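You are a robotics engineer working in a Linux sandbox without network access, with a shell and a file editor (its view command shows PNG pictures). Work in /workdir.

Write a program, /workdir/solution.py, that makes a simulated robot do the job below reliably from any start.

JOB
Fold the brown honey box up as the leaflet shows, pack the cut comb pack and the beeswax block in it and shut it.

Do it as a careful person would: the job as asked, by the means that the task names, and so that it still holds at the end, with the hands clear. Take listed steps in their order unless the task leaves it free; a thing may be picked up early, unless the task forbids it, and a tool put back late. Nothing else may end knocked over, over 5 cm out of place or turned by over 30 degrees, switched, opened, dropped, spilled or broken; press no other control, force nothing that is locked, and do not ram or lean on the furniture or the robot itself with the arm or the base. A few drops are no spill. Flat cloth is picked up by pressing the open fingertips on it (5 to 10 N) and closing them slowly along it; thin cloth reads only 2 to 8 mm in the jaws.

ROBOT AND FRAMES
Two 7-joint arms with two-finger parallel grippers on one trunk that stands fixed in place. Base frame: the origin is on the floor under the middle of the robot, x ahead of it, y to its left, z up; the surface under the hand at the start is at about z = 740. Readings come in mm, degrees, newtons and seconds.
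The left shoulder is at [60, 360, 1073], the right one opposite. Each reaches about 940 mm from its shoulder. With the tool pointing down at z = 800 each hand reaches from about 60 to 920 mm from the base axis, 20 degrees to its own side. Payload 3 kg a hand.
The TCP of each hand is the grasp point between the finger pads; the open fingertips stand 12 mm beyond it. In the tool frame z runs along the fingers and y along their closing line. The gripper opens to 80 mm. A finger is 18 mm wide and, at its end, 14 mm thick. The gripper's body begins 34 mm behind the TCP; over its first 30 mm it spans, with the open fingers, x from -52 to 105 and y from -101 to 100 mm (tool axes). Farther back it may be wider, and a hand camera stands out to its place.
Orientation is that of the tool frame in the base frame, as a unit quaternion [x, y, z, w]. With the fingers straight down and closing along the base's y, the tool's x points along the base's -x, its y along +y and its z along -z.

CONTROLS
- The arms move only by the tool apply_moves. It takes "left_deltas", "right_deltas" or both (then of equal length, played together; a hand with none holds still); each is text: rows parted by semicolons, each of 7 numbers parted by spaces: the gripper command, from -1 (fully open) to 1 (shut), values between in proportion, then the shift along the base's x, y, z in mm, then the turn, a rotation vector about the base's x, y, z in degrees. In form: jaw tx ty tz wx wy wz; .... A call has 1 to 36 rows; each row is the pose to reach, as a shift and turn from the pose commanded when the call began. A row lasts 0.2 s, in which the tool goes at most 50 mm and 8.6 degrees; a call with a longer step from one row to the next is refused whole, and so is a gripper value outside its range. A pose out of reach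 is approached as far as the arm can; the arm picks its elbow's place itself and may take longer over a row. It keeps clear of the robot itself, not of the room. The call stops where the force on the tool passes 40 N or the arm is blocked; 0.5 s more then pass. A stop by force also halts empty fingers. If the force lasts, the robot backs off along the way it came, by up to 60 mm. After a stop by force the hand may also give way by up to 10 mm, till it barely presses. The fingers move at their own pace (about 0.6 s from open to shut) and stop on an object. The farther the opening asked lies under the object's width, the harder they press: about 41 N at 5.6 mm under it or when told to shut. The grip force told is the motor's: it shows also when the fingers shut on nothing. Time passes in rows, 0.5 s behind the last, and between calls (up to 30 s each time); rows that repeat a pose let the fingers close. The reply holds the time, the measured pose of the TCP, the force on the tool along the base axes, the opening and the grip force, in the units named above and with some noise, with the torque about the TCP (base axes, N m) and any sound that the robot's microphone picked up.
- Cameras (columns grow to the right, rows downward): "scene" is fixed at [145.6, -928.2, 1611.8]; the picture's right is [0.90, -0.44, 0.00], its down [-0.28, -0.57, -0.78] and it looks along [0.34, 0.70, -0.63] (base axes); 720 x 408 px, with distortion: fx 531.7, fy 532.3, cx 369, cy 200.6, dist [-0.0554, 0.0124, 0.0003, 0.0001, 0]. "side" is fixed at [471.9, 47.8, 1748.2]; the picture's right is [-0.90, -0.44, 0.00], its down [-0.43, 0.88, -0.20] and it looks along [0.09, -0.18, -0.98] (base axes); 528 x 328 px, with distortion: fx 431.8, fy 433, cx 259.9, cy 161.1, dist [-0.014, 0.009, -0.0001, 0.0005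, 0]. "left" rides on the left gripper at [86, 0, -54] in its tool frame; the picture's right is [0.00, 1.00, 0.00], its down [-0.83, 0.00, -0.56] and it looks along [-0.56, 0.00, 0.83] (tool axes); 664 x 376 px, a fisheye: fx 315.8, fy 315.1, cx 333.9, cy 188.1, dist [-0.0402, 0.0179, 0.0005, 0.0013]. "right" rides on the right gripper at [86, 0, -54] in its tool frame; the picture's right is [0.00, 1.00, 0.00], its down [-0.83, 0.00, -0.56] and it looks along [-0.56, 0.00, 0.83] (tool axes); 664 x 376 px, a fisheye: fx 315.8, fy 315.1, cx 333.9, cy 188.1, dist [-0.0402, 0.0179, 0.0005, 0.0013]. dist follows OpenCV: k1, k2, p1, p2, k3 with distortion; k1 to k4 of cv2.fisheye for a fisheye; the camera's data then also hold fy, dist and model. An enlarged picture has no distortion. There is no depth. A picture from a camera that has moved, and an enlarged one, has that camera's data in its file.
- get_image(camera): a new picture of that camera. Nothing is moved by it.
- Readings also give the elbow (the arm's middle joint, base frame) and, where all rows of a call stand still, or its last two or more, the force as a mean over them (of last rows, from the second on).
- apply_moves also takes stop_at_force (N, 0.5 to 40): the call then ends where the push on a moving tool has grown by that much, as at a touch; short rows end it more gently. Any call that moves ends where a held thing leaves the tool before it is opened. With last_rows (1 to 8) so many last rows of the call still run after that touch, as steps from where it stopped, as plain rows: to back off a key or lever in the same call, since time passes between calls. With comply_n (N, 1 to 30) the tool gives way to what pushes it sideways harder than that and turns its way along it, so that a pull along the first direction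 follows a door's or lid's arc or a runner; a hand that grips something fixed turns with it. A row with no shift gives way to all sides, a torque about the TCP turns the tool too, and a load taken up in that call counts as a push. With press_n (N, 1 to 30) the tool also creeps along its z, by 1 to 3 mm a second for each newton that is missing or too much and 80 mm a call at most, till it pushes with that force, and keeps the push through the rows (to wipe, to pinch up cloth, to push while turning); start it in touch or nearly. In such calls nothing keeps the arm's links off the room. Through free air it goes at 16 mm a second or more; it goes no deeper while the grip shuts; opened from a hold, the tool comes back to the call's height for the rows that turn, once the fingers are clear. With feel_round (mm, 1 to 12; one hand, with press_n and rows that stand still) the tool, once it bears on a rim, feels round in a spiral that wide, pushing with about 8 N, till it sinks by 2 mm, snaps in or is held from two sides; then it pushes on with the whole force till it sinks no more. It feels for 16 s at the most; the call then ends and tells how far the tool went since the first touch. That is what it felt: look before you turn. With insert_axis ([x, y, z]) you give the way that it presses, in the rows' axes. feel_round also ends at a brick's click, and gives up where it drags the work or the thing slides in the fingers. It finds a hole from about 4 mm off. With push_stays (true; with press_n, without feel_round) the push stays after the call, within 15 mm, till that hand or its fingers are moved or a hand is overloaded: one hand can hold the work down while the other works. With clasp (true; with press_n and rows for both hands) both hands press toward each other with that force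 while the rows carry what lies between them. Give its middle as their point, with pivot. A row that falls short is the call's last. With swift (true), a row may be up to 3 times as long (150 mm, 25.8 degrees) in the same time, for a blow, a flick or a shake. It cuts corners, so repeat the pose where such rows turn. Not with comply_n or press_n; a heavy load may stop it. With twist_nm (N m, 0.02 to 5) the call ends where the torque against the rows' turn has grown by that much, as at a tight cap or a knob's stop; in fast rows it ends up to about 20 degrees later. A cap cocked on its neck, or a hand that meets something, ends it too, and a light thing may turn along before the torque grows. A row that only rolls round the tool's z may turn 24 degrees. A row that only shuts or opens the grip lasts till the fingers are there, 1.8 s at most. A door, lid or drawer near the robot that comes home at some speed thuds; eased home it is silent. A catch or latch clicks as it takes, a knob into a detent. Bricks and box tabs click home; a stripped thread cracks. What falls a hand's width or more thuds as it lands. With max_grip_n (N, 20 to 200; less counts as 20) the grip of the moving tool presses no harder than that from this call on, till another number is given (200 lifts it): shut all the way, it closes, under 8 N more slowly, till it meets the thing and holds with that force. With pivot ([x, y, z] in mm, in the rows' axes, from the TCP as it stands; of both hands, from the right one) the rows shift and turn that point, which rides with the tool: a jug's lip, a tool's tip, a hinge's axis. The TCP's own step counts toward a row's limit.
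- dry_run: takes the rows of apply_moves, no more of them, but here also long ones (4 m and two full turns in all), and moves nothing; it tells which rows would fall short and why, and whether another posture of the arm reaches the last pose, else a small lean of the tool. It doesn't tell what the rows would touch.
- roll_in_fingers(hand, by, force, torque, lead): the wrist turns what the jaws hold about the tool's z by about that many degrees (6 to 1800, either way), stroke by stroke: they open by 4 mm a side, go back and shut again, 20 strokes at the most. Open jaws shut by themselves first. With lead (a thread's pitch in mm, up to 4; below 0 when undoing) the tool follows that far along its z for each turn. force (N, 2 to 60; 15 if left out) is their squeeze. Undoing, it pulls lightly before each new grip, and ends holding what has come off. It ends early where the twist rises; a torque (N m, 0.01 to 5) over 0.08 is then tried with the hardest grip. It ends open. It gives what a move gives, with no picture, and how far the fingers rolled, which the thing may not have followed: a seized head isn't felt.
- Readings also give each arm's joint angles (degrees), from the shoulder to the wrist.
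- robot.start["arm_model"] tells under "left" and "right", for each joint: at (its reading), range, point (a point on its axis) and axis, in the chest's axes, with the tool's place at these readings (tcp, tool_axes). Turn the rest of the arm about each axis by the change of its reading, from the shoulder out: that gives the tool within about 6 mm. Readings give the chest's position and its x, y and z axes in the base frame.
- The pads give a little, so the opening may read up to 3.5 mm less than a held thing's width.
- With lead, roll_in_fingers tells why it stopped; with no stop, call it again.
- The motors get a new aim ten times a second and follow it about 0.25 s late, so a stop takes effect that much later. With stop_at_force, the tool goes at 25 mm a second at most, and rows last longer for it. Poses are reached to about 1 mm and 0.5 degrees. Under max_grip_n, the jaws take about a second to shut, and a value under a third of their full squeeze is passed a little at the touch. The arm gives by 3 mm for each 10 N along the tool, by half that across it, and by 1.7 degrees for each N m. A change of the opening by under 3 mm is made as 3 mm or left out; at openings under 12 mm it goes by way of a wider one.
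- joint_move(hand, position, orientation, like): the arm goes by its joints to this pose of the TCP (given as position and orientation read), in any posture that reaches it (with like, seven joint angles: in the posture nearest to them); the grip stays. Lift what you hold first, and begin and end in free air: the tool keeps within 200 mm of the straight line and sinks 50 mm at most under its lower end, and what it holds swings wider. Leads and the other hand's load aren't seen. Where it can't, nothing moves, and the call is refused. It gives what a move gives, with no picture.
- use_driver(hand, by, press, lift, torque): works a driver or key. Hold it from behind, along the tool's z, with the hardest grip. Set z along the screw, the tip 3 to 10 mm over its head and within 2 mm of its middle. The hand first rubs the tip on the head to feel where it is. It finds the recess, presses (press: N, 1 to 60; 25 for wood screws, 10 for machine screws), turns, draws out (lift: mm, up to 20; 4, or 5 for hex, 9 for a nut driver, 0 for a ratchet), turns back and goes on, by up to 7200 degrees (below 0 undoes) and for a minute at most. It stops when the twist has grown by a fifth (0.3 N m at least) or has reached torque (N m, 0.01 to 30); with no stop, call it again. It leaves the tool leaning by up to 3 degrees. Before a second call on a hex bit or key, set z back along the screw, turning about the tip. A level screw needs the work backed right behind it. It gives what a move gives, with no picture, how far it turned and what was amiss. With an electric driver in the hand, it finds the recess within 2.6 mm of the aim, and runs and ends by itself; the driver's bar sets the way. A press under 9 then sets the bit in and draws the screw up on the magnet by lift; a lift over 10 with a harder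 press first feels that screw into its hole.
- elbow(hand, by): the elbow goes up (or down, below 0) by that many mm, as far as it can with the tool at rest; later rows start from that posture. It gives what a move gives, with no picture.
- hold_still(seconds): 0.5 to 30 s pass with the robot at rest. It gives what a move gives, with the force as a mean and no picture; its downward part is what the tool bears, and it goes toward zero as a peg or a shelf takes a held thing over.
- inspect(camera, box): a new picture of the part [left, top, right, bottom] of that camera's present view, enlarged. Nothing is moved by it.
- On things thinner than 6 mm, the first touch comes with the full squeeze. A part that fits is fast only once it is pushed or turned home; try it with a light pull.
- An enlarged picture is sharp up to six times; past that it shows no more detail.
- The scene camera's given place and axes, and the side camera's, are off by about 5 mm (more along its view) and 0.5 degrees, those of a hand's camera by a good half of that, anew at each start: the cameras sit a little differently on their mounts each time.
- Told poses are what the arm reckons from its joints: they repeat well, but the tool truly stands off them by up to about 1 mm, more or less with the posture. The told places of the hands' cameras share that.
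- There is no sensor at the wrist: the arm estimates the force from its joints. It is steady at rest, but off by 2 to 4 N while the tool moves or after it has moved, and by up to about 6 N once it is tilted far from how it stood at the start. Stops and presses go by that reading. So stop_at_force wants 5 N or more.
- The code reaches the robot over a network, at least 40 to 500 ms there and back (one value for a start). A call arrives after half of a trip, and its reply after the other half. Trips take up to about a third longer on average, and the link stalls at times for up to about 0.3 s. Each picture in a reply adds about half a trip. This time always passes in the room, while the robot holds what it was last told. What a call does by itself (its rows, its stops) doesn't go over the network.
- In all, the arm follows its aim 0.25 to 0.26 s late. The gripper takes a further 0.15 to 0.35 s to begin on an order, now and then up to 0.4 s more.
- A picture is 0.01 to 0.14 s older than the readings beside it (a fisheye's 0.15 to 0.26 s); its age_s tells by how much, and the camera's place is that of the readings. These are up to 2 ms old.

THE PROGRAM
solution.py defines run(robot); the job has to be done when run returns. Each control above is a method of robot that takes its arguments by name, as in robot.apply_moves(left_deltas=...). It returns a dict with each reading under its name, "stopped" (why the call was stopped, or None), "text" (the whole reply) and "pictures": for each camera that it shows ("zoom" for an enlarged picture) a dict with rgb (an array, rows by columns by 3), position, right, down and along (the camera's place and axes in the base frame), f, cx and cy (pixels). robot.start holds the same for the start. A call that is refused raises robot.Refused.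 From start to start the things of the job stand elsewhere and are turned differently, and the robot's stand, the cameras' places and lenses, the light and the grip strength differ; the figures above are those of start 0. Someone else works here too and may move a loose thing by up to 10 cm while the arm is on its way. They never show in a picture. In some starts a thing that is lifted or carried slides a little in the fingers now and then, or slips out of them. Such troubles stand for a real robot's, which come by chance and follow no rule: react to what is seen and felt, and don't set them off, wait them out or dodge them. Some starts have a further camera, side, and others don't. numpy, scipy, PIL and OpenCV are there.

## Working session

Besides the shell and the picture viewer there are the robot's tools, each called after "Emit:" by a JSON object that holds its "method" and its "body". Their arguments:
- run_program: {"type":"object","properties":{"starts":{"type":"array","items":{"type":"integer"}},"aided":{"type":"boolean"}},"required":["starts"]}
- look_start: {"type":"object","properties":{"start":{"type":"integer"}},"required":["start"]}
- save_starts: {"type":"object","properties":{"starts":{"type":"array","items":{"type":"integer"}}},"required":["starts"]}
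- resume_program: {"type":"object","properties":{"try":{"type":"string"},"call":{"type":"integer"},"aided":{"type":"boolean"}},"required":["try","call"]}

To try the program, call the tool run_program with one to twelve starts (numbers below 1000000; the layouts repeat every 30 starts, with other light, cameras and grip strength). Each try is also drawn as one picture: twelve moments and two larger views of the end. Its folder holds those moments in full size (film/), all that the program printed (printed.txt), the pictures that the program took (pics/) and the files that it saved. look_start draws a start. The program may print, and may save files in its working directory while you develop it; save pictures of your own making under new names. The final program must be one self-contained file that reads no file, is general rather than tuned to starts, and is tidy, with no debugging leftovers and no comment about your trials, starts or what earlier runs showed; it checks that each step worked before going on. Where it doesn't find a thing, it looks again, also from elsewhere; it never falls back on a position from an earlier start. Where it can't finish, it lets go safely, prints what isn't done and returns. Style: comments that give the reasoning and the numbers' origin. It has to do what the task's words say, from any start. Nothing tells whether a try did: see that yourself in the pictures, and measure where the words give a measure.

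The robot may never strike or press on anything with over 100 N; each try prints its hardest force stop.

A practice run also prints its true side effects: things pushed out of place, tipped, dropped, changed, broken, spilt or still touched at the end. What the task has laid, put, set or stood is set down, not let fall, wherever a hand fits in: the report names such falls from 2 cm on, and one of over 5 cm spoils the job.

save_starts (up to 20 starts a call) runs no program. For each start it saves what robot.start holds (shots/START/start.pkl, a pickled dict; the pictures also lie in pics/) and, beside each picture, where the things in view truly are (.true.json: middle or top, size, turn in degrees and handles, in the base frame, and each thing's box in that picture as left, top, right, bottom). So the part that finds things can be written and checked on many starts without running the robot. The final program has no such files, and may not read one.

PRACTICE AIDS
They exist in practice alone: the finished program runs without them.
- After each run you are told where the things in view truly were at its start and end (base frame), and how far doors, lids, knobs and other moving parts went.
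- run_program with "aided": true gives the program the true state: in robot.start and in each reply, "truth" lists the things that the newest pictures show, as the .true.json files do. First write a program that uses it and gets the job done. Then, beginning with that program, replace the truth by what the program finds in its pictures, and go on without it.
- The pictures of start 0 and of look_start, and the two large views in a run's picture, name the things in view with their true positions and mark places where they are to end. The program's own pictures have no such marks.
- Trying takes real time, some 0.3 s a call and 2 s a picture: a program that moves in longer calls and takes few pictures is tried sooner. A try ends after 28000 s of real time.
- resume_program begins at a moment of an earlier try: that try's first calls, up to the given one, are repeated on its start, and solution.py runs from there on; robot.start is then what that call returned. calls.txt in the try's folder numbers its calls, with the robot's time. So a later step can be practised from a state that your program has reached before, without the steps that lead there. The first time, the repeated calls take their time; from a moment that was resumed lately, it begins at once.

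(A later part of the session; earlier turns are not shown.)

```bash
cd /workdir && ls exp runs && cat exp/e27.py
```

```text
exp:
e1.py
e10.py
e11.py
e12.py
e13.py
e14.py
e15.py
e16.py
e17.py
e18.py
e19.py
e2.py
e20.py
e21.py
e22.py
e23.py
e24.py
e25.py
e26.py
e27.py
e3.py
e4.py
e5.py
e6.py
e7.py
e8.py
e9.py

runs:
003_start6
004_start5
005_start5
006_start5
007_start5
008_start5
009_start5
010_start5
011_start5
012_start5
013_start5
014_start5
015_start5
016_start5
017_start5
018_start5
019_start5
020_start5
021_start5
022_start5
023_start5
024_start5
025_start5
026_start5
027_start5
028_start5
029_start5
030_start5
031_start5
032_start5
033_start5
034_start5
035_start5
036_start5
037_start5
038_start5
039_start5
040_start5
041_start5
042_start5
def overpath(C,d,th0,th1,c0,phi=27):
    W=[]; r=d*cs(phi)[1]
    for t in np.linspace(th0,th1,int((th1-th0)/3)+2)[1:]:
        c,s_=cs(t)
        if t<100: f,g=C.solve(t,c0,d,phi)
        elif t<=90+phi: f,g=phi,C.L*cs(t-phi)[0]+d*cs(phi)[0]-14+1.5*cs(t-phi)[1]
        else:
            x,z=d+r*c+1.5*s_,r*s_-1.5*c-1.5; f,g=np.degrees(np.arctan2(z,x)),np.hypot(x,z)-14
        W.append((t,f,g))
    return W
def back(b,h,C,W,d,rest):
    b.go(h,*[C.pose(max(f,20),g,d,-5) for t,f,g in W[::-2] if t>rest-12]); p,R=b.cmd[h]; b.go(h,(p+12*UP,R),mm=3); b.go(h,(p+45*UP+12*C.u,R,-1),(p+80*UP+15*C.u,C.R0))
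def refold(b,C,name,th1,d=46,hold=4,phi=25):
    h='left'; W=overpath(C,d,80,th1,5,phi)
    b.go(h,C.pose(0,70,d,70),C.pose(20,62,d,20),C.pose(20,62,d,6)); b.go(h,C.pose(20,62,d,-5),mm=1.5)
    b.go(h,*[C.pose(f,g,d,-6,g-1.5) for t,f,g in W]); a=ang(b,wname(1),wname(-1)); b.note(b.r.hold_still(seconds=hold))
    back(b,h,C,W,d,90)
    print('refold',a,'->',ang(b,wname(1),wname(-1)))
def fold2(b,mk,name,th1,hold,d=52):
    h='left'; b.go(h,mk(truebox(b)).pose(0,70,28,70))
    for k in range(3):
        if stroke1(b,h,mk(truebox(b)),28,name,top=19): break
    C=mk(truebox(b)); th0=b.truth[name]['now']
    ask,d1,f0,g1=bite(b,h,C,d,th0); W=overpath(C,d1,th0,th1,C.L*cs(th0)[1]-1,30)
    b.go(h,*[C.pose(f,g,d1,sink(f)+np.interp(t,[30,60],[0,2.5]),min(ask,g-np.interp(t,[40,90],[5.5,1.5]))) for t,f,g in W])
    a=ang(b,name); b.note(b.r.hold_still(seconds=hold)); back(b,h,C,W,d1,0.6*th1)
    print('fold',a,'->',ang(b,name))
def funnel(B,y,dz,lean=28):
    R=B.hand(-90,lean); return (at(B.p(0,y,45+(y+63)*np.tan(np.radians(lean))+dz),R,[-9,0,TIP]),R,J(70))
def close(b):
    B=truebox(b)
    b.go('right',funnel(B,-51,35),funnel(B,-51,5)); b.go('right',funnel(B,-51,-3.5),mm=1.3)
    L=lambda psi:lidpath(B,psi,np.interp(psi,[65,110,150],[93,70,50]),np.interp(psi,[120,150],[25,35]))
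    b.go('left',*[L(psi) for psi in (40,60,75,90,105,120,130,140,150)],mm=4)
    for psi in (155,158,161,164,167,170,173):
        r=b.go('left',L(psi),mm=2)
        if r['stopped']: break
    p,R=b.cmd['right']; b.go('right',(p+4*UP+B.d(0,-3,0),R),(p+12*UP+B.d(0,-25,0),R),mm=2)
    for psi in (176,179,182,185): b.go('left',L(psi),mm=2)
    b.note(b.r.hold_still(seconds=10)); print(b.angles()); p,R=b.cmd['left']; b.go('left',(p+10*UP,R),mm=2); b.go('left',(p+60*UP+B.d(0,40,0),R),mm=5); b.note(b.r.hold_still(seconds=5)); print(b.angles())
    b.go('right',topholder(B,80,30),mm=5)

def lidframe(B,bw,l):
    o=B.p(0,61.5+43.1*cs(bw)[0],1.5+43.1*cs(bw)[1]); return o,rot(B.d(1,0,0),bw+l)
def handle(B,bw,l,h=17,s=62,lean=28):
    o,Q=lidframe(B,bw,l); R=Q@B.hand(90,lean); return at(o+Q@B.d(72,s,h),R,[0,0,TIP]),R
def edgehold(B,z,lean=40,X=0):
    R=B.hand(-90,lean); return (at(B.p(X,-58,z),R,[9,0,TIP]),R,J(70))
def backwall(b):
    B=truebox(b)
    b.go2([(*handle(B,0,0,70),J(30))],[edgehold(B,90)]); b.go2([handle(B,0,0)],[edgehold(B,50)],mm=8); b.go('right',edgehold(B,40.5),mm=1.3)
    b.go('left',(*handle(B,0,0),1),max_grip_n=40)
    for a in (15,30,45,60,75,88): b.go('left',*[handle(B,x,np.interp(x,[0,50,88],[0,0,-10])) for x in np.linspace(a-12,a,5)],deg=3)
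    b.note(b.r.hold_still(seconds=1)); print('up',ang(b,'back wall','lid',wname(1)))
    b.go('left',*[handle(B,x,np.interp(x,[0,50,88],[0,0,-10])) for x in np.linspace(88,45,12)],deg=4)
    b.go('left',(*handle(B,45,0),J(25)),max_grip_n=200); b.go('left',handle(B,45,0,70),mm=8); print('rest',ang(b,'back wall','lid',wname(1)),boxat(b,B))
    b.go('right',edgehold(B,90),mm=8); b.go2([HOME['left']],[HOME['right']])
def pack(b,h,name,B,X,depth,zt,lean=0):
    t=b.truth[name]; c=np.array(t['centre'],float); out=90*SG[h]
    az=out+wrap(t['yaw']-out,180); R=Box(c,0).hand(az,lean); z=740+t['size'][2]-depth; w=t['size'][1]
    p=at(np.r_[c[:2],z],R,[0,0,TIP]); b.go(h,(p+60*UP,R,-1)); b.go(h,(p,R),mm=10); b.go(h,(p,R,1),max_grip_n=20); g=b.gap(h)
    R2=B.hand(out,lean); q=at(B.p(X,4,zt),R2,[0,0,TIP])
    V=lambda X,Y,az,dz:(np.r_[B.p(X,Y,0)[:2],p[2]+dz],B.hand(az,lean)); via=[V(130,330,0,12),V(130,-30,0,12),V(130,-30,0,55),V(60,-30,90,55),V(X,-20,90,55)] if h=='left' else []
    b.go(h,(p+(12 if via else 55)*UP,R),*via,(np.r_[q[:2],p[2]+55],R2),mm=25); b.go(h,(q+5*UP,R2),mm=6); b.go(h,(q,R2),mm=1.5); b.go(h,(q,R2,J(g+4)),max_grip_n=200); b.go(h,(q+45*UP,R2),mm=6)
    print(name,g,B.loc(b.truth[name]['centre']),b.truth[name]['yaw']-B.yaw,boxat(b,B))
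def packall(b):
    B=truebox(b); pack(b,'left','cut comb pack',B,-15,9,14,-18)
    b.go('left',(b.cmd['left'][0]+B.d(0,-25,20),b.cmd['left'][1]),(b.cmd['left'][0]+B.d(0,-25,150),b.cmd['left'][1]),HOME['left'])
    P=lambda X,z:(B.p(X,0,z+TIP),B.hand(-90),1)
    b.go('right',P(35,70),P(35,60),P(35,60)); b.go('right',P(35,12),mm=8); b.go('right',P(4,12),mm=3); b.go('right',P(12,14),P(12,100),mm=15)
    b.pic('side'); print(B.loc(b.truth['cut comb pack']['centre']),b.truth['cut comb pack']['yaw']-B.yaw,boxat(b,B))
    pack(b,'right','beeswax block',B,21,8,24)

def L(B,psi,s,lean):
    bw=min(90,psi*0.82); c,s_=cs(psi); H=np.array([61.5+43.1*cs(bw)[0],1.5+43.1*cs(bw)[1]]); n=np.array([s_,-c])
    if psi<90-lean: return pusher(B,*(H+113*np.array([c,s_])+1.5*n-np.interp(psi,[15,45],[22,38])*np.array(cs(90-lean))),lean)
    return pusher(B,*(H+s*np.array([c,s_])+1.5*n),lean)
def LL(B,psi): return L(B,psi,np.interp(psi,[55,110,150],[75,70,50]),np.interp(psi,[20,45,100,150],[25,35,30,35]))
def step6(b):
    B=truebox(b)
    b.go2([(*pusher(B,290,100,20)[:2],1)],[funnel(B,-51,35)]); b.go('right',funnel(B,-51,5)); b.go('right',funnel(B,-51,-3.5),mm=1.3)
    b.go('left',pusher(B,245,18,24),LL(B,15),mm=10)
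    for psi in (30,45,55,65,80,95,110): b.go('left',LL(B,psi),mm=4)
    b.note(b.r.hold_still(seconds=1)); print('up',ang(b,'back wall','lid'))
    b.go('left',*[LL(B,psi) for psi in (95,80,65,55,45)],pusher(B,240,80,25),pusher(B,290,150,20),mm=10); print('rest',ang(b,'back wall','lid'),boxat(b,B))
    b.go('right',funnel(B,-51,45),mm=8); b.go2([HOME['left']],[HOME['right']])

def edge(B,y,z,lean=30,g=40):
    R=B.hand(-90,lean); return (at(B.p(0,y,z),R,[-9,0,TIP]),R,J(g))

def LL(B,psi):
    s=np.interp(psi,[55,110,150],[75,70,70]); lean=np.interp(psi,[20,45,100,150],[25,35,30,40])
    if psi<=180-lean: return L(B,psi,s,lean)
    p,R,j=L(B,psi,s,lean); return p+B.d(0,*cs(psi-90))*18*cs(psi-180+lean)[1],R,j
def tuck(B,psi,th,r=25):
    u=np.array(cs(psi+th)); P=np.array([61.3,44.6])+113*np.array(cs(psi))+r*u+1.5*np.array([u[1],-u[0]])
    return edge(B,P[0],max(P[1],54.5))
def close(b):
    B=truebox(b); H=lambda z:edgehold(B,z,44)[:2]+(J(40),)
    b.go2([(*pusher(B,290,150,25)[:2],1)],[H(80)]); b.go('right',H(50)); b.go('right',H(41.5),mm=1.3)
    b.go('left',pusher(B,240,80,25),LL(B,45),mm=15)
    for psi in (75,105,120,135,145): b.go('left',LL(B,psi),mm=4)
    b.go('right',H(50),edge(B,-85,64,44),edge(B,-85,85),mm=4)
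    b.go('left',LL(B,153),mm=2); B=truebox(b)
    for th in (55,75,90,106): b.go('right',tuck(B,153,th),mm=2)
    for psi,r in ((157,25),(161,25),(164,21),(167,16)): b.go2([LL(B,psi)],[tuck(B,psi,104,r)],mm=1.5)
    b.go('right',edge(B,-80,58),mm=3)
    for psi in (172,176,179,182,185):
        b.go('left',LL(B,psi),mm=2)
        if b.force('left')[2]>18: break
    b.note(b.r.hold_still(seconds=10)); print(b.angles()); p,R=b.cmd['left']; b.go('left',(p+10*UP,R),mm=2); b.go('left',(p+60*UP+B.d(0,40,0),R),mm=5); b.note(b.r.hold_still(seconds=15)); print(b.angles())
    b.go('right',edge(B,-100,100),mm=15)
def run(robot):
    b=Bot(robot); b.pic('side')
    close(b)
    b.go2([HOME['left']],[HOME['right']]); b.pic('side'); print(b.angles())
```

```bash
cd /workdir && cat exp/e11.py && echo ------- && cat exp/e16.py && echo ---- && cat tools/rect.py tools/mont.py tools/summ.py && ls shots/5 shots/5/pics && cat shots/5/pics/*scene*.true.json | head -c 5000
```

```text
def run(robot):
    b=Bot(robot); b.pic('side')
    for sx in (1,-1):
        B=truebox(b); C=sideC(B,sx); curl_up(b,'right',C,44,sname(sx))
        shift(b,B,G,sx)
        B=truebox(b); assert abs(B.yaw)<15
        b.go('left',hover(b,'left',B,0,130,40));  press(b,'left',B,0,130,28)
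        overbend(b,'right',sideC(B,sx,Y=0),sname(sx),B)
        b.go('left',hover(b,'left',B,0,130,40)); b.pic('side')
-------
def run(robot):
    b=Bot(robot); b.pic('side'); B=truebox(b); P=lambda *a,**k:pinch_pose(B,*a,**k)
    b.go('right',P(-50,17,0,13,ask=12),P(-50,17,0,13,ask=12,lean=-20),mm=3,deg=4)
    for z in (12,10,8,6):
        b.go('right',P(-50,z,0,13,ask=12,lean=-20),mm=1)
        if b.force('right')[2]>12: break
    b.go('right',P(-53.3,z,0,9.5,ask=0,lean=-20),max_grip_n=20)
    p,R=b.cmd['right']
    for k in range(1,7):
        Q=rot(B.d(0,1,0),2*k); b.go('right',(p-0.5*k*UP,Q@R),deg=1)
        if b.force('right')[2]>32: break
    b.go('right',(*b.cmd['right'],J(20)),max_grip_n=200)
    b.go('right',P(-43,25,0,30,lean=-30),P(-43,90,0,30),mm=10); print(b.angles())
----
import sys,json; sys.path.insert(0,'.')
from lib import *
from PIL import Image
def load(p):
    d=json.load(open(p+'.json')); 
    for k in('position','right','down','along'): d[k]=np.array(d[k])
    d['rgb']=np.array(Image.open(p+'.png').convert('RGB')); return d
if __name__=='__main__':
    c=np.array([481.3,-60.8,743]); yaw=np.radians(-89.7)
    ex=np.array([np.cos(yaw),np.sin(yaw),0]); ey=np.array([-np.sin(yaw),np.cos(yaw),0])
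    S=4
    X,Y=np.meshgrid(np.arange(-130*S,130*S)/S,np.arange(-170*S,265*S)/S)
    P=c+X[...,None]*ex+Y[...,None]*ey
    out=np.zeros(X.shape+(3,),np.uint8)
    for n,(a,b) in {'003':(-200,-80),'004':(-80,110),'005':(110,300)}.items():
        pic=load(f'runs/004_start5/pics/{n}_zoom'); uv=project(pic,P).astype(np.float32)
        im=cv2.remap(pic['rgb'],uv[...,0],uv[...,1],cv2.INTER_CUBIC); m=(Y>=a)&(Y<b); out[m]=im[m]
    f=out.astype(float); m=((f[...,0]-f[...,1])>12).astype(np.uint8)
    cs,_=cv2.findContours(m,cv2.RETR_LIST,cv2.CHAIN_APPROX_NONE)
    for k in cs:
        if cv2.contourArea(k)>500:
            print([(float(x/S-130),float(y/S-170)) for x,y in cv2.approxPolyDP(k,2.5,True)[:,0]])
    Image.fromarray(out.transpose(1,0,2)).save('view/rect.png')
import sys
from PIL import Image, ImageDraw
# mont.py out cols files...
out=sys.argv[1]; cols=int(sys.argv[2]); fs=sys.argv[3:]
ims=[Image.open(f).convert('RGB') for f in fs]
w=max(i.width for i in ims); h=max(i.height for i in ims)
rows=(len(ims)+cols-1)//cols
M=Image.new('RGB',(w*cols,h*rows))
for k,(i,f) in enumerate(zip(ims,fs)):
    ImageDraw.Draw(i).text((3,3),f.split('/')[-1],fill=(255,255,0))
    M.paste(i,((k%cols)*w,(k//cols)*h))
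M.save(out)
import json,glob,pickle
for s in range(30):
    T={}
    cams=[]
    for f in sorted(glob.glob(f'shots/{s}/pics/*.true.json')):
        cams.append(f.split('_')[-1].split('.')[0])
        for t in json.load(open(f))['things']: T[t['name']]=t
    st=pickle.load(open(f'shots/{s}/start.pkl','rb'))
    print(s,cams, 'L',st['left_position'],'R',st['right_position'])
    for n,t in T.items():
        if 'size' in t: print('    ',n,t.get('centre',t.get('top')),t['size'],t['yaw'])
shots/5:
pics
start.pkl

shots/5/pics:
000_left.json
000_left.png
000_left.true.json
000_right.json
000_right.png
000_right.true.json
000_scene.json
000_scene.png
000_scene.true.json
000_side.json
000_side.png
000_side.true.json
{"time_s": 0.0, "things": [{"name": "brown honey box", "centre": [481.0, -61.0, 741.0], "size": [153.0, 123.0, 3.0], "yaw": -90.0, "tilt": 0, "foot_top_z": [740.0, 743.0], "box": [322, 220, 405, 290]}, {"name": "cut comb pack", "centre": [527.0, 220.0, 750.0], "size": [82.0, 56.0, 20.0], "yaw": -14.0, "tilt": 0, "foot_top_z": [740.0, 760.0], "box": [320, 158, 354, 179]}, {"name": "brown honey box inside", "top": [483.0, -61.0, 743.0], "size": [126.0, 86.0], "yaw": -90.0}, {"name": "beeswax block", "centre": [529.0, -324.0, 748.0], "size": [80.0, 48.0, 17.0], "yaw": 92.0, "tilt": 0, "foot_top_z": [740.0, 757.0], "box": [422, 323, 472, 376]}, {"name": "brown honey box left lid wing", "centre": [645.0, 28.0, 741.0], "handles": [[654.0, 39.0, 741.0]], "moves": "turns", "axis": [1.0, 0.01, 0.0], "pivot": [642.0, 12.0, 741.0], "now": 0.0, "shut_open": [90.0, 0.0], "box": [395, 197, 435, 216]}, {"name": "brown honey box left back ear", "centre": [563.0, 38.0, 741.0], "handles": [[581.0, 29.0, 741.0]], "moves": "turns", "axis": [0.01, -1.0, 0.0], "pivot": [539.0, 38.0, 741.0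], "now": 0.0, "shut_open": [90.0, 0.0], "box": [366, 207, 393, 220]}, {"name": "brown honey box left side", "centre": [481.0, 37.0, 741.0], "moves": "turns", "axis": [1.0, 0.01, 0.0], "pivot": [481.0, 16.0, 741.0], "now": 0.0, "shut_open": [90.0, 0.0], "box": [316, 209, 373, 236]}, {"name": "brown honey box right back ear", "centre": [565.0, -158.0, 741.0], "handles": [[583.0, -154.0, 741.0]], "moves": "turns", "axis": [0.01, -1.0, 0.0], "pivot": [540.0, -159.0, 741.0], "now": 0.0, "shut_open": [90.0, 0.0], "box": [404, 264, 434, 286]}, {"name": "brown honey box lid", "centre": [643.0, -60.0, 741.0], "moves": "turns", "axis": [0.01, -1.0, 0.0], "pivot": [586.0, -60.0, 741.0], "now": -0.0, "shut_open": [90.0, 0.0], "box": [393, 204, 471, 263]}, {"name": "brown honey box back wall", "centre": [565.0, -60.0, 741.0], "moves": "turns", "axis": [0.01, -1.0, 0.0], "pivot": [543.0, -61.0, 741.0], "now": -0.0, "shut_open": [90.0, 0.0], "box": [374, 215, 425, 270]}, {"name": "brown honey box right side", "centre": [482.0, -159.0, 741.0], "moves": "turns", "axis": [-1.0, -0.01, 0.0], "pivot": [482.0, -137.0, 741.0], "now": 0.0, "shut_open": [90.0, 0.0], "box": [348, 270, 414, 307]}, {"name": "brown honey box lid flap", "centre": [716.0, -59.0, 741.0], "handles": [[726.0, -59.0, 741.0]], "moves": "turns", "axis": [0.01, -1.0, 0.0], "pivot": [699.0, -59.0, 741.0], "now": 0.0, "shut_open": [90.0, 0.0], "box": [439, 204, 481, 245]}, {"name": "brown honey box right lid wing", "centre": [646.0, -148.0, 741.0], "handles": [[656.0, -159.0, 741.0]], "moves": "turns", "axis": [-1.0, -0.01, 0.0], "pivot": [643.0, -132.0, 741.0], "now": 0.0, "shut_open": [90.0, 0.0], "box": [427, 247, 472, 268]}, {"name": "leaflet", "centre": [885.0, -42.0, 873.0], "size": [420.0, 193.0, 265.0], "yaw": -87.0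, "tilt": 0, "foot_top_z": [740.0, 1005.0], "box": [437, 82, 654, 276]}, {"name": "brown honey box left front ear", "centre": [395.0, 36.0, 741.0], "handles": [[374.0, 27.0, 741.0]], "moves": "turns", "axis": [-0.01, 1.0, 0.0], "pivot": [422.0, 37.0, 741.0], "now": -0.0, "shut_open": [90.0, 0.0], "box": [293, 224, 322, 243]}, {"name": "brown honey box right front ear", "centre": [397.0, -160.0, 741.0], "handles": [[376.0, -155.0, 741.0]], "moves": "turns", "axis": [-0.01, 1.0, 0.0], "pivot": [424.0, -160.0, 741.0], "now": -0.0, "shut_open": [90.0, 0.0], "box": [321, 290, 356, 313]}]}
```

```bash
cd /workdir && for d in 023 025 026 028; do echo == $d; cut -c1-230 runs/${d}_start5/log.txt | head -70; done | head -190
```

```text
== 023
  36.1 curl_up:188 box 481 -61 741 y-90 t0 R(133.1 -0.3 60.6)(63.1 -0.1 60.2) g70.0 f0.1 F(1 -2 -1) e1 
  37.4 bite:156 box 481 -61 741 y-90 t0 R(124.0 0.2 5.8)(59.1 0.2 7.1) g65.0 f0.1 F(-1 -1 -0) e1 
  39.2 bite:156 box 481 -61 741 y-90 t0 R(123.7 0.2 1.1)(59.1 0.2 2.7) g64.6 f0.1 F(1 -2 3) e3 
  40.3 bite:157 box 482 -59 741 y-90 t0 R(119.4 -0.9 1.1)(65.2 -1.0 2.7) g54.2 f1.0 F(-1 -2 4) e3 
  41.9 bite:157 box 482 -59 741 y-90 t0 R(119.4 -0.9 0.4)(65.3 -1.0 2.4) g54.2 f1.2 F(2 -8 25) e10 
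  43.9 bite:159 box 482 -59 741 y-90 t0 R(119.2 -0.6 0.4)(65.3 -0.9 2.4) g54.0 f8.2 F(2 -8 24) e10 
  47.0 stroke1:168 box 482 -59 741 y-90 t0 R(115.5 -0.2 18.4)(65.2 -0.3 4.5) g52.2 f4.8 F(5 -5 20) e9 rs=24
  48.8 stroke1:170 box 482 -58 741 y-90 t0 R(120.0 -1.8 12.8)(70.2 -1.5 8.5) g50.0 f0.1 F(-0 2 -1) e1 rs=8
  50.4 bite:156 box 482 -58 741 y-90 t0 R(124.5 -1.2 7.2)(44.5 -1.0 7.6) g80.0 f0.1 F(1 -1 -0) e1 
  52.2 bite:156 box 482 -58 741 y-90 t0 R(123.8 -0.9 1.7)(44.2 -1.1 2.9) g79.6 f0.0 F(2 -0 3) e2 
  53.4 bite:157 box 482 -58 741 y-90 t0 R(119.0 -0.9 2.0)(49.1 -1.1 2.8) g70.0 f0.8 F(-1 -1 3) e3 rs=9
  55.1 bite:157 box 482 -58 741 y-90 t0 R(118.9 -0.9 0.2)(48.9 -1.3 2.3) g70.0 f0.9 F(3 -8 22) e10 rs=7
  56.5 bite:159 box 482 -58 741 y-90 t0 R(118.6 -0.6 0.3)(48.8 -1.1 2.4) g69.8 f8.7 F(3 -7 20) e10 rs=8
  61.7 stroke2:176 box 483 -57 741 y-90 t0 R(95.3 -0.5 36.1)(49.8 -0.4 9.2) g52.8 f5.3 F(6 -1 19) e8 rs=70
  67.5 stroke2:179 box 483 -49 742 y-90 t0 R(102.8 -1.4 48.2)(59.4 -1.5 22.3) g50.5 f0.0 F(1 0 -2) e1 rs=38
  69.8 clamp:184 box 483 -49 742 y-90 t0 R(127.5 -1.5 9.3)(48.0 -1.5 9.5) g79.5 f0.0 F(1 0 -2) e1 
  71.2 clamp:184 box 483 -49 742 y-90 t0 R(127.7 -1.8 4.3)(48.2 -1.8 4.3) g79.5 f0.0 F(0 0 1) e1 
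  73.1 clamp:185 box 483 -60 741 y-90 t0 R(78.3 -1.7 4.7)(75.5 -1.7 4.7) g2.8 f21.9 F(-1 1 4) e1 rs=89
  77.7 shift:207 box 460 -43 742 y0 t0 R(77.9 -2.5 5.0)(75.1 -2.5 5.0) g2.8 f22.5 F(-2 -2 -2) e1 
  80.2 run:231 box 460 -43 742 y0 t0 L(-39.5 129.7 40.0)(40.5 129.7 40.4) g80.0 f0.0 F(-0 0 1) e1 
  81.0 press:148 box 460 -43 742 y0 t0 L(-39.8 129.1 5.8)(40.2 129.1 6.0) g80.0 f0.1 F(-1 -1 2) e1 
  83.6 press:148 box 460 -43 742 y0 t0 L(-39.8 129.9 2.6)(40.2 129.7 2.8) g80.0 f0.0 F(-6 4 26) e9 
  85.0 overbend:197 box 460 -43 742 y0 t0 R(116.1 -2.6 5.2)(36.3 -2.4 5.2) g79.9 f0.0 F(-1 1 -1) e1 rs=51
  88.1 overbend:197 box 460 -44 744 y0 t1 R(78.9 0.4 35.7)(-1.1 0.6 35.7) g80.0 f0.7 F(2 -1 -3) e1 rs=88 l=2
  91.9 overbend:198 box 460 -44 741 y0 t0 R(51.1 0.8 27.0)(-28.9 1.1 26.4) g80.0 f0.1 F(4 -1 3) e3 rfe=-1 rs=136 rbe=-1 lbe=1 l=0
 101.0 overbend:199 box 460 -44 742 y0 t0 R(95.6 0.5 70.8)(15.8 0.7 70.8) g79.9 f0.0 F(0 -0 -2) e1 rs=80
 102.0 run:233 box 460 -44 742 y0 t0 L(-39.5 131.2 40.4)(40.5 131.2 40.8) g80.0 f0.1 F(1 -1 -1) e1 
 103.7 curl_up:188 box 460 -44 742 y0 t0 R(-62.7 -1.2 60.8)(-132.5 -1.0 60.6) g69.8 f0.1 F(1 -0 -1) e1 
 104.9 bite:156 box 460 -44 742 y0 t0 R(-58.6 -0.3 7.0)(-123.5 -0.1 5.6) g64.9 f0.2 F(0 -1 -1) e0 
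 106.8 bite:156 box 460 -44 741 y0 t0 R(-58.6 0.0 2.7)(-123.1 0.2 0.9) g64.5 f0.1 F(-2 -2 5) e3 
 108.0 bite:157 box 463 -43 741 y0 t0 R(-65.5 -1.1 2.7)(-120.2 -1.0 1.1) g54.7 f0.2 F(1 -1 5) e3 ls=1
 109.6 bite:157 box 463 -43 741 y0 t0 R(-65.7 -1.0 2.5)(-119.8 -0.9 0.5) g54.2 f0.0 F(-4 -6 26) e11 ls=0
 111.1 bite:159 box 463 -43 741 y0 t0 R(-65.6 -1.1 2.5)(-119.5 -0.9 0.5) g53.9 f8.2 F(-4 -6 25) e11 
 114.1 stroke1:168 box 463 -43 741 y0 t0 R(-65.5 -0.9 4.2)(-115.9 -0.7 17.7) g52.2 f4.8 F(-6 -4 19) e9 ls=24
 116.0 stroke1:170 box 464 -43 741 y0 t0 R(-70.2 -1.5 8.7)(-120.1 -1.7 13.0) g50.0 f0.1 F(0 -0 -2) e1 ls=8
 117.0 bite:156 box 464 -43 741 y0 t0 R(-45.4 -1.8 6.9)(-125.4 -1.8 6.5) g80.0 f0.1 F(0 -2 0) e1 
 118.8 bite:156 box 464 -43 741 y0 t0 R(-45.0 -1.2 2.8)(-124.9 -1.4 1.8) g79.9 f0.1 F(-1 -2 4) e3 
 120.1 bite:157 box 463 -43 741 y0 t0 R(-48.0 -1.1 2.6)(-118.8 -1.2 1.4) g70.8 f2.1 F(-0 -0 3) e2 
 121.7 bite:157 box 463 -43 741 y0 t0 R(-47.9 -1.0 2.4)(-118.6 -0.9 0.3) g70.8 f2.0 F(-4 -5 21) e10 ls=7
 127.3 bite:159 box 463 -43 741 y0 t0 R(-47.8 -0.8 2.5)(-118.3 -0.5 0.4) g70.6 f9.9 F(-4 -5 21) e10 ls=8
 132.4 stroke2:176 box 464 -43 741 y0 t0 R(-48.7 -0.4 9.0)(-96.0 -0.5 36.2) g54.5 f6.6 F(-6 -0 22) e8 ls=68
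 138.3 stroke2:179 box 471 -42 742 y0 t0 R(-57.2 -2.6 21.7)(-101.5 -2.8 47.7) g51.4 f0.0 F(-0 1 -3) e1 ls=37
 140.5 clamp:184 box 471 -42 742 y0 t0 R(-46.7 -2.3 10.1)(-126.7 -2.5 10.1) g80.0 f0.1 F(1 -0 -0) e1 
 141.9 clamp:184 box 471 -42 742 y0 t0 R(-46.8 -2.3 3.8)(-126.8 -2.6 4.0) g80.0 f0.0 F(-0 1 -0) e0 
 144.2 clamp:185 box 461 -42 742 y0 t0 R(-75.3 -1.9 4.1)(-78.1 -1.9 4.1) g2.8 f21.5 F(-1 0 -0) e0 ls=89
 145.0 shift:207 box 461 -43 743 y0 t1 R(-75.7 -2.3 5.7)(-78.5 -2.3 5.7) g2.8 f21.7 F(1 1 -2) e1 ls=88
 145.8 run:231 box 461 -43 743 y0 t1 L(-39.7 129.8 40.0)(40.3 129.8 40.2) g80.0 f0.1 F(-1 -0 0) e0 
 146.8 press:148 box 461 -43 743 y0 t1 L(-39.2 130.4 6.1)(40.8 130.4 6.3) g80.0 f0.2 F(1 -1 1) e1 ls=89
 149.5 press:148 box 461 -43 744 y0 t0 L(-39.7 130.1 2.6)(40.3 130.1 2.8) g80.0 f0.1 F(-6 4 25) e9 rlw=1 bw=-2 l=3
 151.1 overbend:197 box 461 -43 742 y0 t0 R(-37.8 -2.2 5.4)(-117.8 -2.4 5.6) g80.0 f0.1 F(-1 -1 -3) e1 ls=50 bw=-1 l=1
 154.2 overbend:197 box 461 -43 745 y0 t2 R(0.3 0.2 35.0)(-79.7 -0.0 35.2) g80.0 f0.8 F(-4 1 -2) e1 rs=79 ls=88 bw=0 l=2
 158.0 overbend:198 box 462 -44 741 y0 t0 R(28.0 0.5 25.8)(-52.0 0.0 26.4) g80.0 f0.0 F(-7 0 3) e2 lfe=-1 ls=136 lbe=-1 l=0
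 167.1 overbend:199 box 462 -44 742 y0 t0 R(-18.1 1.4 70.9)(-98.1 1.2 71.1) g80.0 f0.1 F(1 0 -3) e1 ls=80
 168.1 run:233 box 462 -44 742 y0 t0 L(-40.7 130.5 40.4)(39.3 130.5 40.8) g80.0 f0.1 F(0 -0 -0) e1 
== 025
 171.6 stroke:232 box 462 -44 742 y0 t0 R(-0.3 -154.9 69.7)(0.3 -84.9 69.7) g70.0 f0.1 F(1 2 -2) e1 ls=80 rbe=-1 lbe=-1 rlw=1 lfe=-1 rs=79 rfe=-1
 172.8 bite:156 box 462 -44 742 y0 t0 R(0.1 -157.6 5.4)(0.4 -80.6 6.6) g77.0 f0.1 F(-0 -1 -2) e1 
 174.7 bite:156 box 462 -44 742 y0 t0 R(0.1 -157.3 0.9)(0.2 -80.9 2.7) g76.5 f0.1 F(-1 -2 7) e3 
 175.7 bite:157 box 462 -43 742 y0 t0 R(0.2 -152.2 1.0)(0.1 -85.8 2.6) g66.5 f1.9 F(-3 0 8) e3 
 177.3 bite:157 box 462 -43 742 y0 t0 R(0.4 -152.2 0.3)(0.1 -85.8 2.5) g66.5 f2.1 F(-9 -2 26) e10 
 183.0 bite:159 box 462 -43 742 y0 t0 R(0.4 -152.1 0.3)(0.2 -85.7 2.5) g66.4 f8.3 F(-9 -3 29) e10 
 189.4 stroke:235 box 463 -43 742 y0 t0 R(0.2 -132.3 36.6)(0.4 -84.3 8.6) g55.5 f5.8 F(0 -6 21) e8 wt=8 iw=51
 195.2 stroke:238 box 463 -43 742 y0 t0 R(-0.8 -131.8 48.5)(-0.8 -86.6 21.4) g52.7 f0.1 F(1 -1 -4) e1 wt=0 iw=27
 196.9 stroke:238 box 463 -43 742 y0 t0 R(-0.7 -157.4 82.9)(-0.7 -77.6 82.5) g79.8 f0.1 F(0 1 -2) e0 
 197.7 press:148 box 463 -43 742 y0 t0 L(-40.0 130.3 5.1)(40.0 130.4 5.5) g80.0 f0.1 F(0 -1 2) e1 
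 200.3 press:148 box 463 -43 741 y0 t0 L(-39.3 129.8 2.9)(40.7 129.8 2.9) g80.0 f0.0 F(-7 4 25) e9 
 203.8 ear:216 box 463 -43 742 y0 t0 R(115.8 -109.7 16.7)(115.8 -109.7 16.7) g0.0 f17.3 F(1 -0 -2) e1 
 211.4 ear:220 box 463 -43 741 y0 t0 R(38.3 -36.3 16.0)(38.3 -36.3 16.0) g0.0 f17.6 F(-1 -2 -2) e0 wt=1 rs=78 rfe=142
 218.3 ear:224 box 463 -43 742 y0 t0 R(16.9 -42.5 62.2)(16.9 -42.5 62.2) g0.0 f17.3 F(1 0 -2) e1 rs=70 rfe=82
 220.5 ear:216 box 463 -43 742 y0 t0 R(-116.2 -109.3 15.7)(-116.2 -109.3 15.7) g0.0 f17.5 F(-2 -1 -0) e1 
 228.2 ear:220 box 463 -43 741 y0 t0 R(-38.3 -36.3 16.2)(-38.3 -36.3 16.2) g0.0 f17.2 F(2 0 -1) e1 ls=78 lfe=143
 235.0 ear:224 box 464 -43 742 y0 t0 R(-17.7 -43.0 62.0)(-17.7 -43.0 62.0) g0.0 f18.0 F(-1 0 -3) e1 ls=71 lfe=83
 236.5 ears:249 box 463 -43 742 y0 t0 L(-40.0 221.9 20.1)(40.0 221.8 20.3) g80.0 f0.0 F(-1 -1 0) e0 
 237.3 press:148 box 463 -43 742 y0 t0 L(-39.6 222.2 6.1)(40.4 222.2 6.1) g80.0 f0.0 F(0 -1 1) e0 
 239.9 press:148 box 463 -43 742 y0 t0 L(-39.6 222.2 2.9)(40.4 222.2 2.9) g80.0 f0.0 F(-7 4 26) e9 
 242.6 ear:216 box 463 -43 742 y0 t0 R(115.7 102.3 15.8)(115.7 102.3 15.8) g0.0 f17.1 F(0 0 -0) e1 
 248.8 ear:220 box 462 -43 741 y0 t0 R(43.6 41.0 16.0)(43.6 41.0 16.0) g0.0 f17.3 F(-2 2 -1) e1 rbe=143 lfe=82 rs=77
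 255.7 ear:224 box 462 -43 742 y0 t0 R(21.6 47.2 61.8)(21.6 47.2 61.8) g0.0 f17.7 F(0 -0 -3) e0 rbe=82 rs=72
 258.1 ear:216 box 462 -43 742 y0 t0 R(-115.3 101.8 15.8)(-115.3 101.8 15.8) g0.0 f17.3 F(-0 -1 -2) e1 
 264.3 ear:220 box 463 -44 742 y0 t0 R(-43.0 42.2 16.6)(-43.0 42.2 16.6) g0.0 f16.5 F(1 2 -2) e1 ls=78 lbe=142 rfe=81
 271.2 ear:224 box 463 -44 742 y0 t0 R(-20.7 47.5 62.0)(-20.7 47.5 62.0) g0.0 f17.7 F(-0 1 -5) e1 ls=74 lbe=81
 272.2 ears:251 box 463 -44 742 y0 t0 L(-39.6 223.2 69.6)(40.4 223.0 69.8) g80.0 f0.1 F(-0 -0 0) e1 
 273.9 run:267 box 463 -44 742 y0 t0 R(0.4 -100.5 128.0)(0.4 -100.5 128.0) g0.0 f17.2 F(1 -0 -2) e1 
 276.7 pass1:256 box 463 -44 742 y0 t0 R(-0.0 -179.4 9.3)(-0.0 -179.4 9.3) g0.0 f17.1 F(-0 1 -2) e1 
 279.6 pass1:258 box 463 -44 742 y0 t0 L(-24.2 42.1 11.8)(25.8 42.3 11.9) g50.0 f0.2 F(-0 -1 1) e1 
 282.8 pass1:258 box 463 -44 741 y0 t0 L(-21.2 42.0 5.7)(28.8 42.3 6.5) g50.0 f0.1 F(-0 2 23) e11 ls=76 lbe=82 rs=70
 284.2 pass1:261 box 463 -44 741 y0 t0 R(0.2 -164.0 7.9)(0.2 -164.0 7.9) g0.0 f17.7 F(-2 -1 -1) e0 
 285.5 pass1:261 box 463 -44 741 y0 t0 R(0.0 -153.5 14.3)(0.0 -153.5 14.3) g0.0 f17.0 F(-0 -3 -2) e2 wt=2 iw=31
 286.9 pass1:261 box 463 -44 741 y0 t0 R(0.0 -140.1 27.8)(0.0 -140.1 27.8) g0.0 f18.2 F(-0 -3 -2) e1 fw=3 wt=8 iw=46
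 288.5 pass1:261 box 463 -44 744 y0 t2 R(0.0 -121.2 44.6)(0.0 -121.2 44.6) g0.0 f17.0 F(0 -3 -4) e1 bw=2 rbe=84 lbe=83 fw=19 wt=10 iw=48
 290.2 pass1:261 box 463 -44 742 y0 t1 R(0.2 -98.9 55.1)(0.2 -98.9 55.1) g0.0 f17.2 F(-2 -4 -1) e1 bw=1 lbe=84 fw=50 wt=8 iw=41
 292.0 pass1:261 box 463 -44 741 y0 t0 R(0.1 -70.7 59.5)(0.1 -70.7 59.5) g0.0 f17.0 F(-1 -3 -1) e0 lbe=83 lfe=87 fw=81 wt=6 iw=36 rfe=86
 293.6 pass1:261 box 463 -44 742 y0 t1 R(-0.1 -52.3 59.4)(-0.1 -52.3 59.4) g0.0 f16.8 F(-3 -4 -1) e2 lfe=116 fw=96 wt=8 iw=38 rfe=106
 295.1 pass1:261 box 463 -44 741 y0 t0 R(1.0 -39.9 54.3)(1.0 -39.9 54.3) g0.0 f16.7 F(-1 -9 4) e4 lfe=154 fw=102 wt=15 rs=71 iw=44 rfe=137
 296.3 pass1:261 box 463 -43 741 y0 t0 R(1.4 -35.1 50.7)(1.4 -35.1 50.7) g0.0 f17.3 F(-6 -14 18) e9 ls=74 lfe=156 fw=103 wt=47 rs=72 iw=24 rfe=146
 307.0 pass1:264 box 464 -43 741 y0 t0 R(-1.2 -130.8 98.9)(-1.2 -130.8 98.9) g0.0 f17.8 F(-1 3 -3) e1 ls=76 rbe=85 lbe=84 lfe=93 fw=59 wt=26 rs=71 iw=28 rfe=88
 308.2 pass1:265 box 463 -43 742 y0 t0 L(-24.8 41.5 79.0)(25.2 41.7 79.1) g50.0 f0.0 F(0 -0 -0) e1 ls=74 bw=0 rbe=82 lbe=82 rs=72
 310.8 run:268 box 463 -43 742 y0 t0 L(-57.0 372.5 227.4)(-7.0 372.5 227.6) g50.0 f0.2 F(-0 -1 0) e1 R(-56.2 -138.5 157.7)(-56.2 -138.5 157.7) g0.0 f17.5 F(0 -2 -3) e1 
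== 026
 313.8 pass2:273 box 463 -43 742 y0 t0 L(-40.3 161.6 60.0)(39.7 161.6 60.2) g80.0 f0.0 F(0 -1 0) e2 R(0.2 -149.2 130.3)(-0.2 -109.3 130.5) g40.0 f0.1 F(1 -0 -1) e1 iw=28 wt=26 lfe=93 fw=59 rfe=88 ls=74 lbe=82 rs=72 rbe=82 rlw=1
 315.6 press:148 box 463 -43 742 y0 t0 L(-40.2 160.7 5.9)(39.8 160.7 6.1) g80.0 f0.1 F(0 0 1) e1 
 318.3 press:148 box 463 -43 741 y0 t0 L(-40.2 160.6 2.8)(39.7 160.6 3.0) g79.9 f0.0 F(-4 4 23) e9 lbe=81
 320.5 pass2:274 box 463 -43 741 y0 t0 R(0.4 -138.4 46.2)(0.2 -103.8 66.3) g40.0 f0.1 F(-1 0 -1) e1 
 322.9 pass2:276 box 463 -43 742 y0 t0 R(0.5 -104.6 49.0)(0.3 -70.1 69.1) g39.9 f0.1 F(-1 -1 -1) e1 fw=70
 324.5 pass2:276 box 464 -43 742 y0 t1 R(-0.9 -84.4 48.4)(-1.1 -49.9 68.5) g39.9 f0.0 F(0 -1 -1) e0 iw=29 wt=27 fw=83 bw=1
 326.0 pass2:276 box 464 -43 743 y0 t1 R(-0.5 -69.2 47.0)(-0.7 -34.8 67.1) g39.8 f0.1 F(-2 -2 -2) e1 iw=30 wt=28 lfe=98 fw=91 rfe=99 ls=75 rs=74
 327.2 pass2:276 box 464 -43 741 y0 t0 R(-0.7 -62.1 43.1)(-0.9 -26.9 62.0) g40.0 f0.0 F(-1 -0 -1) e1 iw=35 wt=31 lfe=104 fw=94 rfe=104 ls=76 rs=76 bw=0
 328.4 pass2:276 box 464 -43 741 y0 t0 R(-0.5 -61.6 39.4)(-0.8 -25.0 54.6) g39.7 f0.2 F(-2 -5 9) e4 iw=51 wt=29 ls=77 rs=77
 329.5 pass2:276 box 464 -43 741 y0 t0 R(-0.4 -62.7 38.5)(-0.9 -25.1 50.7) g39.6 f0.1 F(-8 -9 21) e8 iw=63 wt=25 fw=93 ls=78 rs=78
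 330.7 pass2:276 box 465 -43 741 y0 t0 R(-0.1 -64.0 39.5)(-0.7 -24.9 50.4) g40.6 f1.2 F(-0 3 2) e16 iw=55 wt=34 ls=79 rs=79 STOP stopped in row 2 (right hand): the force on the tool passed its limit at 45 N (t
 332.4 pass2:276 box 465 -43 741 y0 t0 R(-0.2 -61.4 40.0)(-0.5 -26.9 47.1) g35.3 f3.5 F(-0 0 0) e21 iw=68 wt=29 lfe=102 fw=92 rfe=102 ls=80 rs=80 STOP stopped in row 6 (right hand): the force on the tool passed its limit at 43 N (
 335.1 pass2:276 box 464 -43 741 y0 t0 R(-0.9 -63.4 15.7)(-1.0 -35.1 18.0) g28.4 f1.1 F(-1 2 2) e1 iw=103 wt=45 lfe=89 fw=88 rfe=89 ls=85 rs=85
 336.1 pass2:276 box 465 -44 741 y0 t0 R(-0.9 -63.4 13.9)(-0.9 -41.7 14.5) g21.7 f7.5 F(-2 4 4) e2 iw=111 wt=46 lfe=90 fw=89 rfe=90 ls=86 rs=86
 337.5 pass2:276 box 465 -45 741 y0 t0 R(-1.1 -62.7 11.2)(-1.1 -49.7 11.2) g13.0 f3.4 F(0 1 2) e1 iw=121 wt=52 fw=90 ls=87 rs=87
 339.0 pass2:277 box 464 -43 742 y0 t0 R(-0.6 -62.6 10.7)(-0.6 -53.8 10.7) g8.8 f21.4 F(0 1 -1) e1 wt=58 fw=91
 340.2 pass2:278 box 464 -52 741 y0 t0 R(-0.5 -64.0 11.1)(-0.5 -33.8 10.9) g30.2 f1.2 F(0 2 -1) e1 iw=105 wt=42 lfe=89 fw=88 rfe=89
 341.3 pass2:279 box 462 -44 742 y-1 t0 R(2.3 -71.6 88.6)(1.8 -41.8 88.4) g29.8 f0.0 F(-0 2 -4) e2 iw=67 wt=29 fw=60 rfe=88 rs=80 rbe=81 lf=1
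 342.3 pass2:279 box 462 -44 742 y-1 t0 L(-40.7 160.1 68.3)(39.3 161.5 68.5) g80.0 f0.0 F(1 -1 -1) e8 
 344.4 run:282 box 462 -44 742 y-1 t0 L(-77.7 372.6 235.9)(2.3 374.0 236.3) g80.0 f0.1 F(1 -0 0) e8 R(-48.0 -50.8 186.9)(-62.8 -24.9 186.8) g29.8 f0.1 F(0 2 -2) e2 ls=80
== 028
 339.8 run:284 box 465 -45 742 y0 t1 R(-1.2 -62.6 15.9)(-1.2 -49.8 15.8) g12.8 f2.9 F(-1 0 -2) e2 iw=121 fw=90 wt=52 lfe=90 bw=1 rlw=1 ls=87 rs=87 lbe=81 rbe=82
 341.5 run:286 box 465 -45 741 y0 t0 R(-0.5 -62.8 13.1)(-0.5 -50.0 13.0) g12.8 f3.6 F(-2 0 4) e1 bw=0
 342.5 run:286 box 465 -45 741 y0 t0 R(0.1 -62.4 12.3)(0.1 -49.6 12.3) g12.8 f3.1 F(-4 -1 6) e2 iw=120 wt=53
 343.5 run:286 box 465 -44 742 y0 t0 R(0.4 -63.4 11.0)(0.5 -50.7 11.0) g12.7 f2.5 F(-2 0 9) e3 ls=88 rs=88
 344.6 run:286 box 466 -44 742 y0 t0 R(-0.1 -63.4 10.1)(-0.1 -50.9 10.0) g12.5 f2.8 F(-4 1 13) e4 wt=55
 345.9 run:288 box 466 -44 742 y-1 t1 R(1.3 -62.7 9.6)(1.1 -53.7 9.5) g9.0 f22.0 F(-5 -0 13) e4 iw=121 fw=91 l=1 wt=58 bw=-2
 346.9 run:291 box 466 -44 742 y-1 t1 R(1.4 -62.7 10.0)(1.2 -53.8 10.0) g8.9 f22.7 F(-4 -3 15) e5 iw=120 wt=59
 348.0 run:291 box 467 -44 743 y-1 t1 R(0.4 -62.8 10.9)(0.2 -53.9 10.9) g8.9 f22.1 F(-5 -0 15) e6 wt=60 bw=-1
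 349.0 run:291 box 467 -44 744 y-1 t1 R(0.6 -62.6 11.8)(0.4 -53.7 11.8) g8.9 f22.2 F(-6 -3 18) e7 iw=119 wt=61 rlw=2
 350.1 run:291 box 467 -44 744 y-1 t2 R(0.6 -62.7 12.3)(0.4 -53.7 12.3) g9.0 f21.5 F(-7 -3 21) e8 iw=116 fw=90 wt=64
 351.1 run:291 box 467 -44 744 y-1 t2 R(0.7 -62.8 12.9)(0.5 -53.7 12.9) g9.1 f22.2 F(-9 -3 24) e9 iw=111 wt=69
 352.1 run:291 box 467 -44 745 y0 t3 R(-0.3 -62.8 13.8)(-0.4 -53.5 13.8) g9.3 f22.5 F(-9 -5 28) e11 iw=101 wt=79 ls=89 rs=89
 353.4 run:293 box 468 -44 742 y0 t0 R(-2.9 -67.1 15.2)(-2.9 -46.7 15.3) g20.4 f0.0 F(-14 -2 35) e12 iw=98 fw=91 l=0 wt=82 bw=0 heard: click, click
 356.0 run:294 box 468 -44 742 y0 t0 R(-4.1 -73.7 88.2)(-4.0 -43.5 88.2) g30.2 f0.0 F(-2 1 -1) e2 iw=97 fw=89
```

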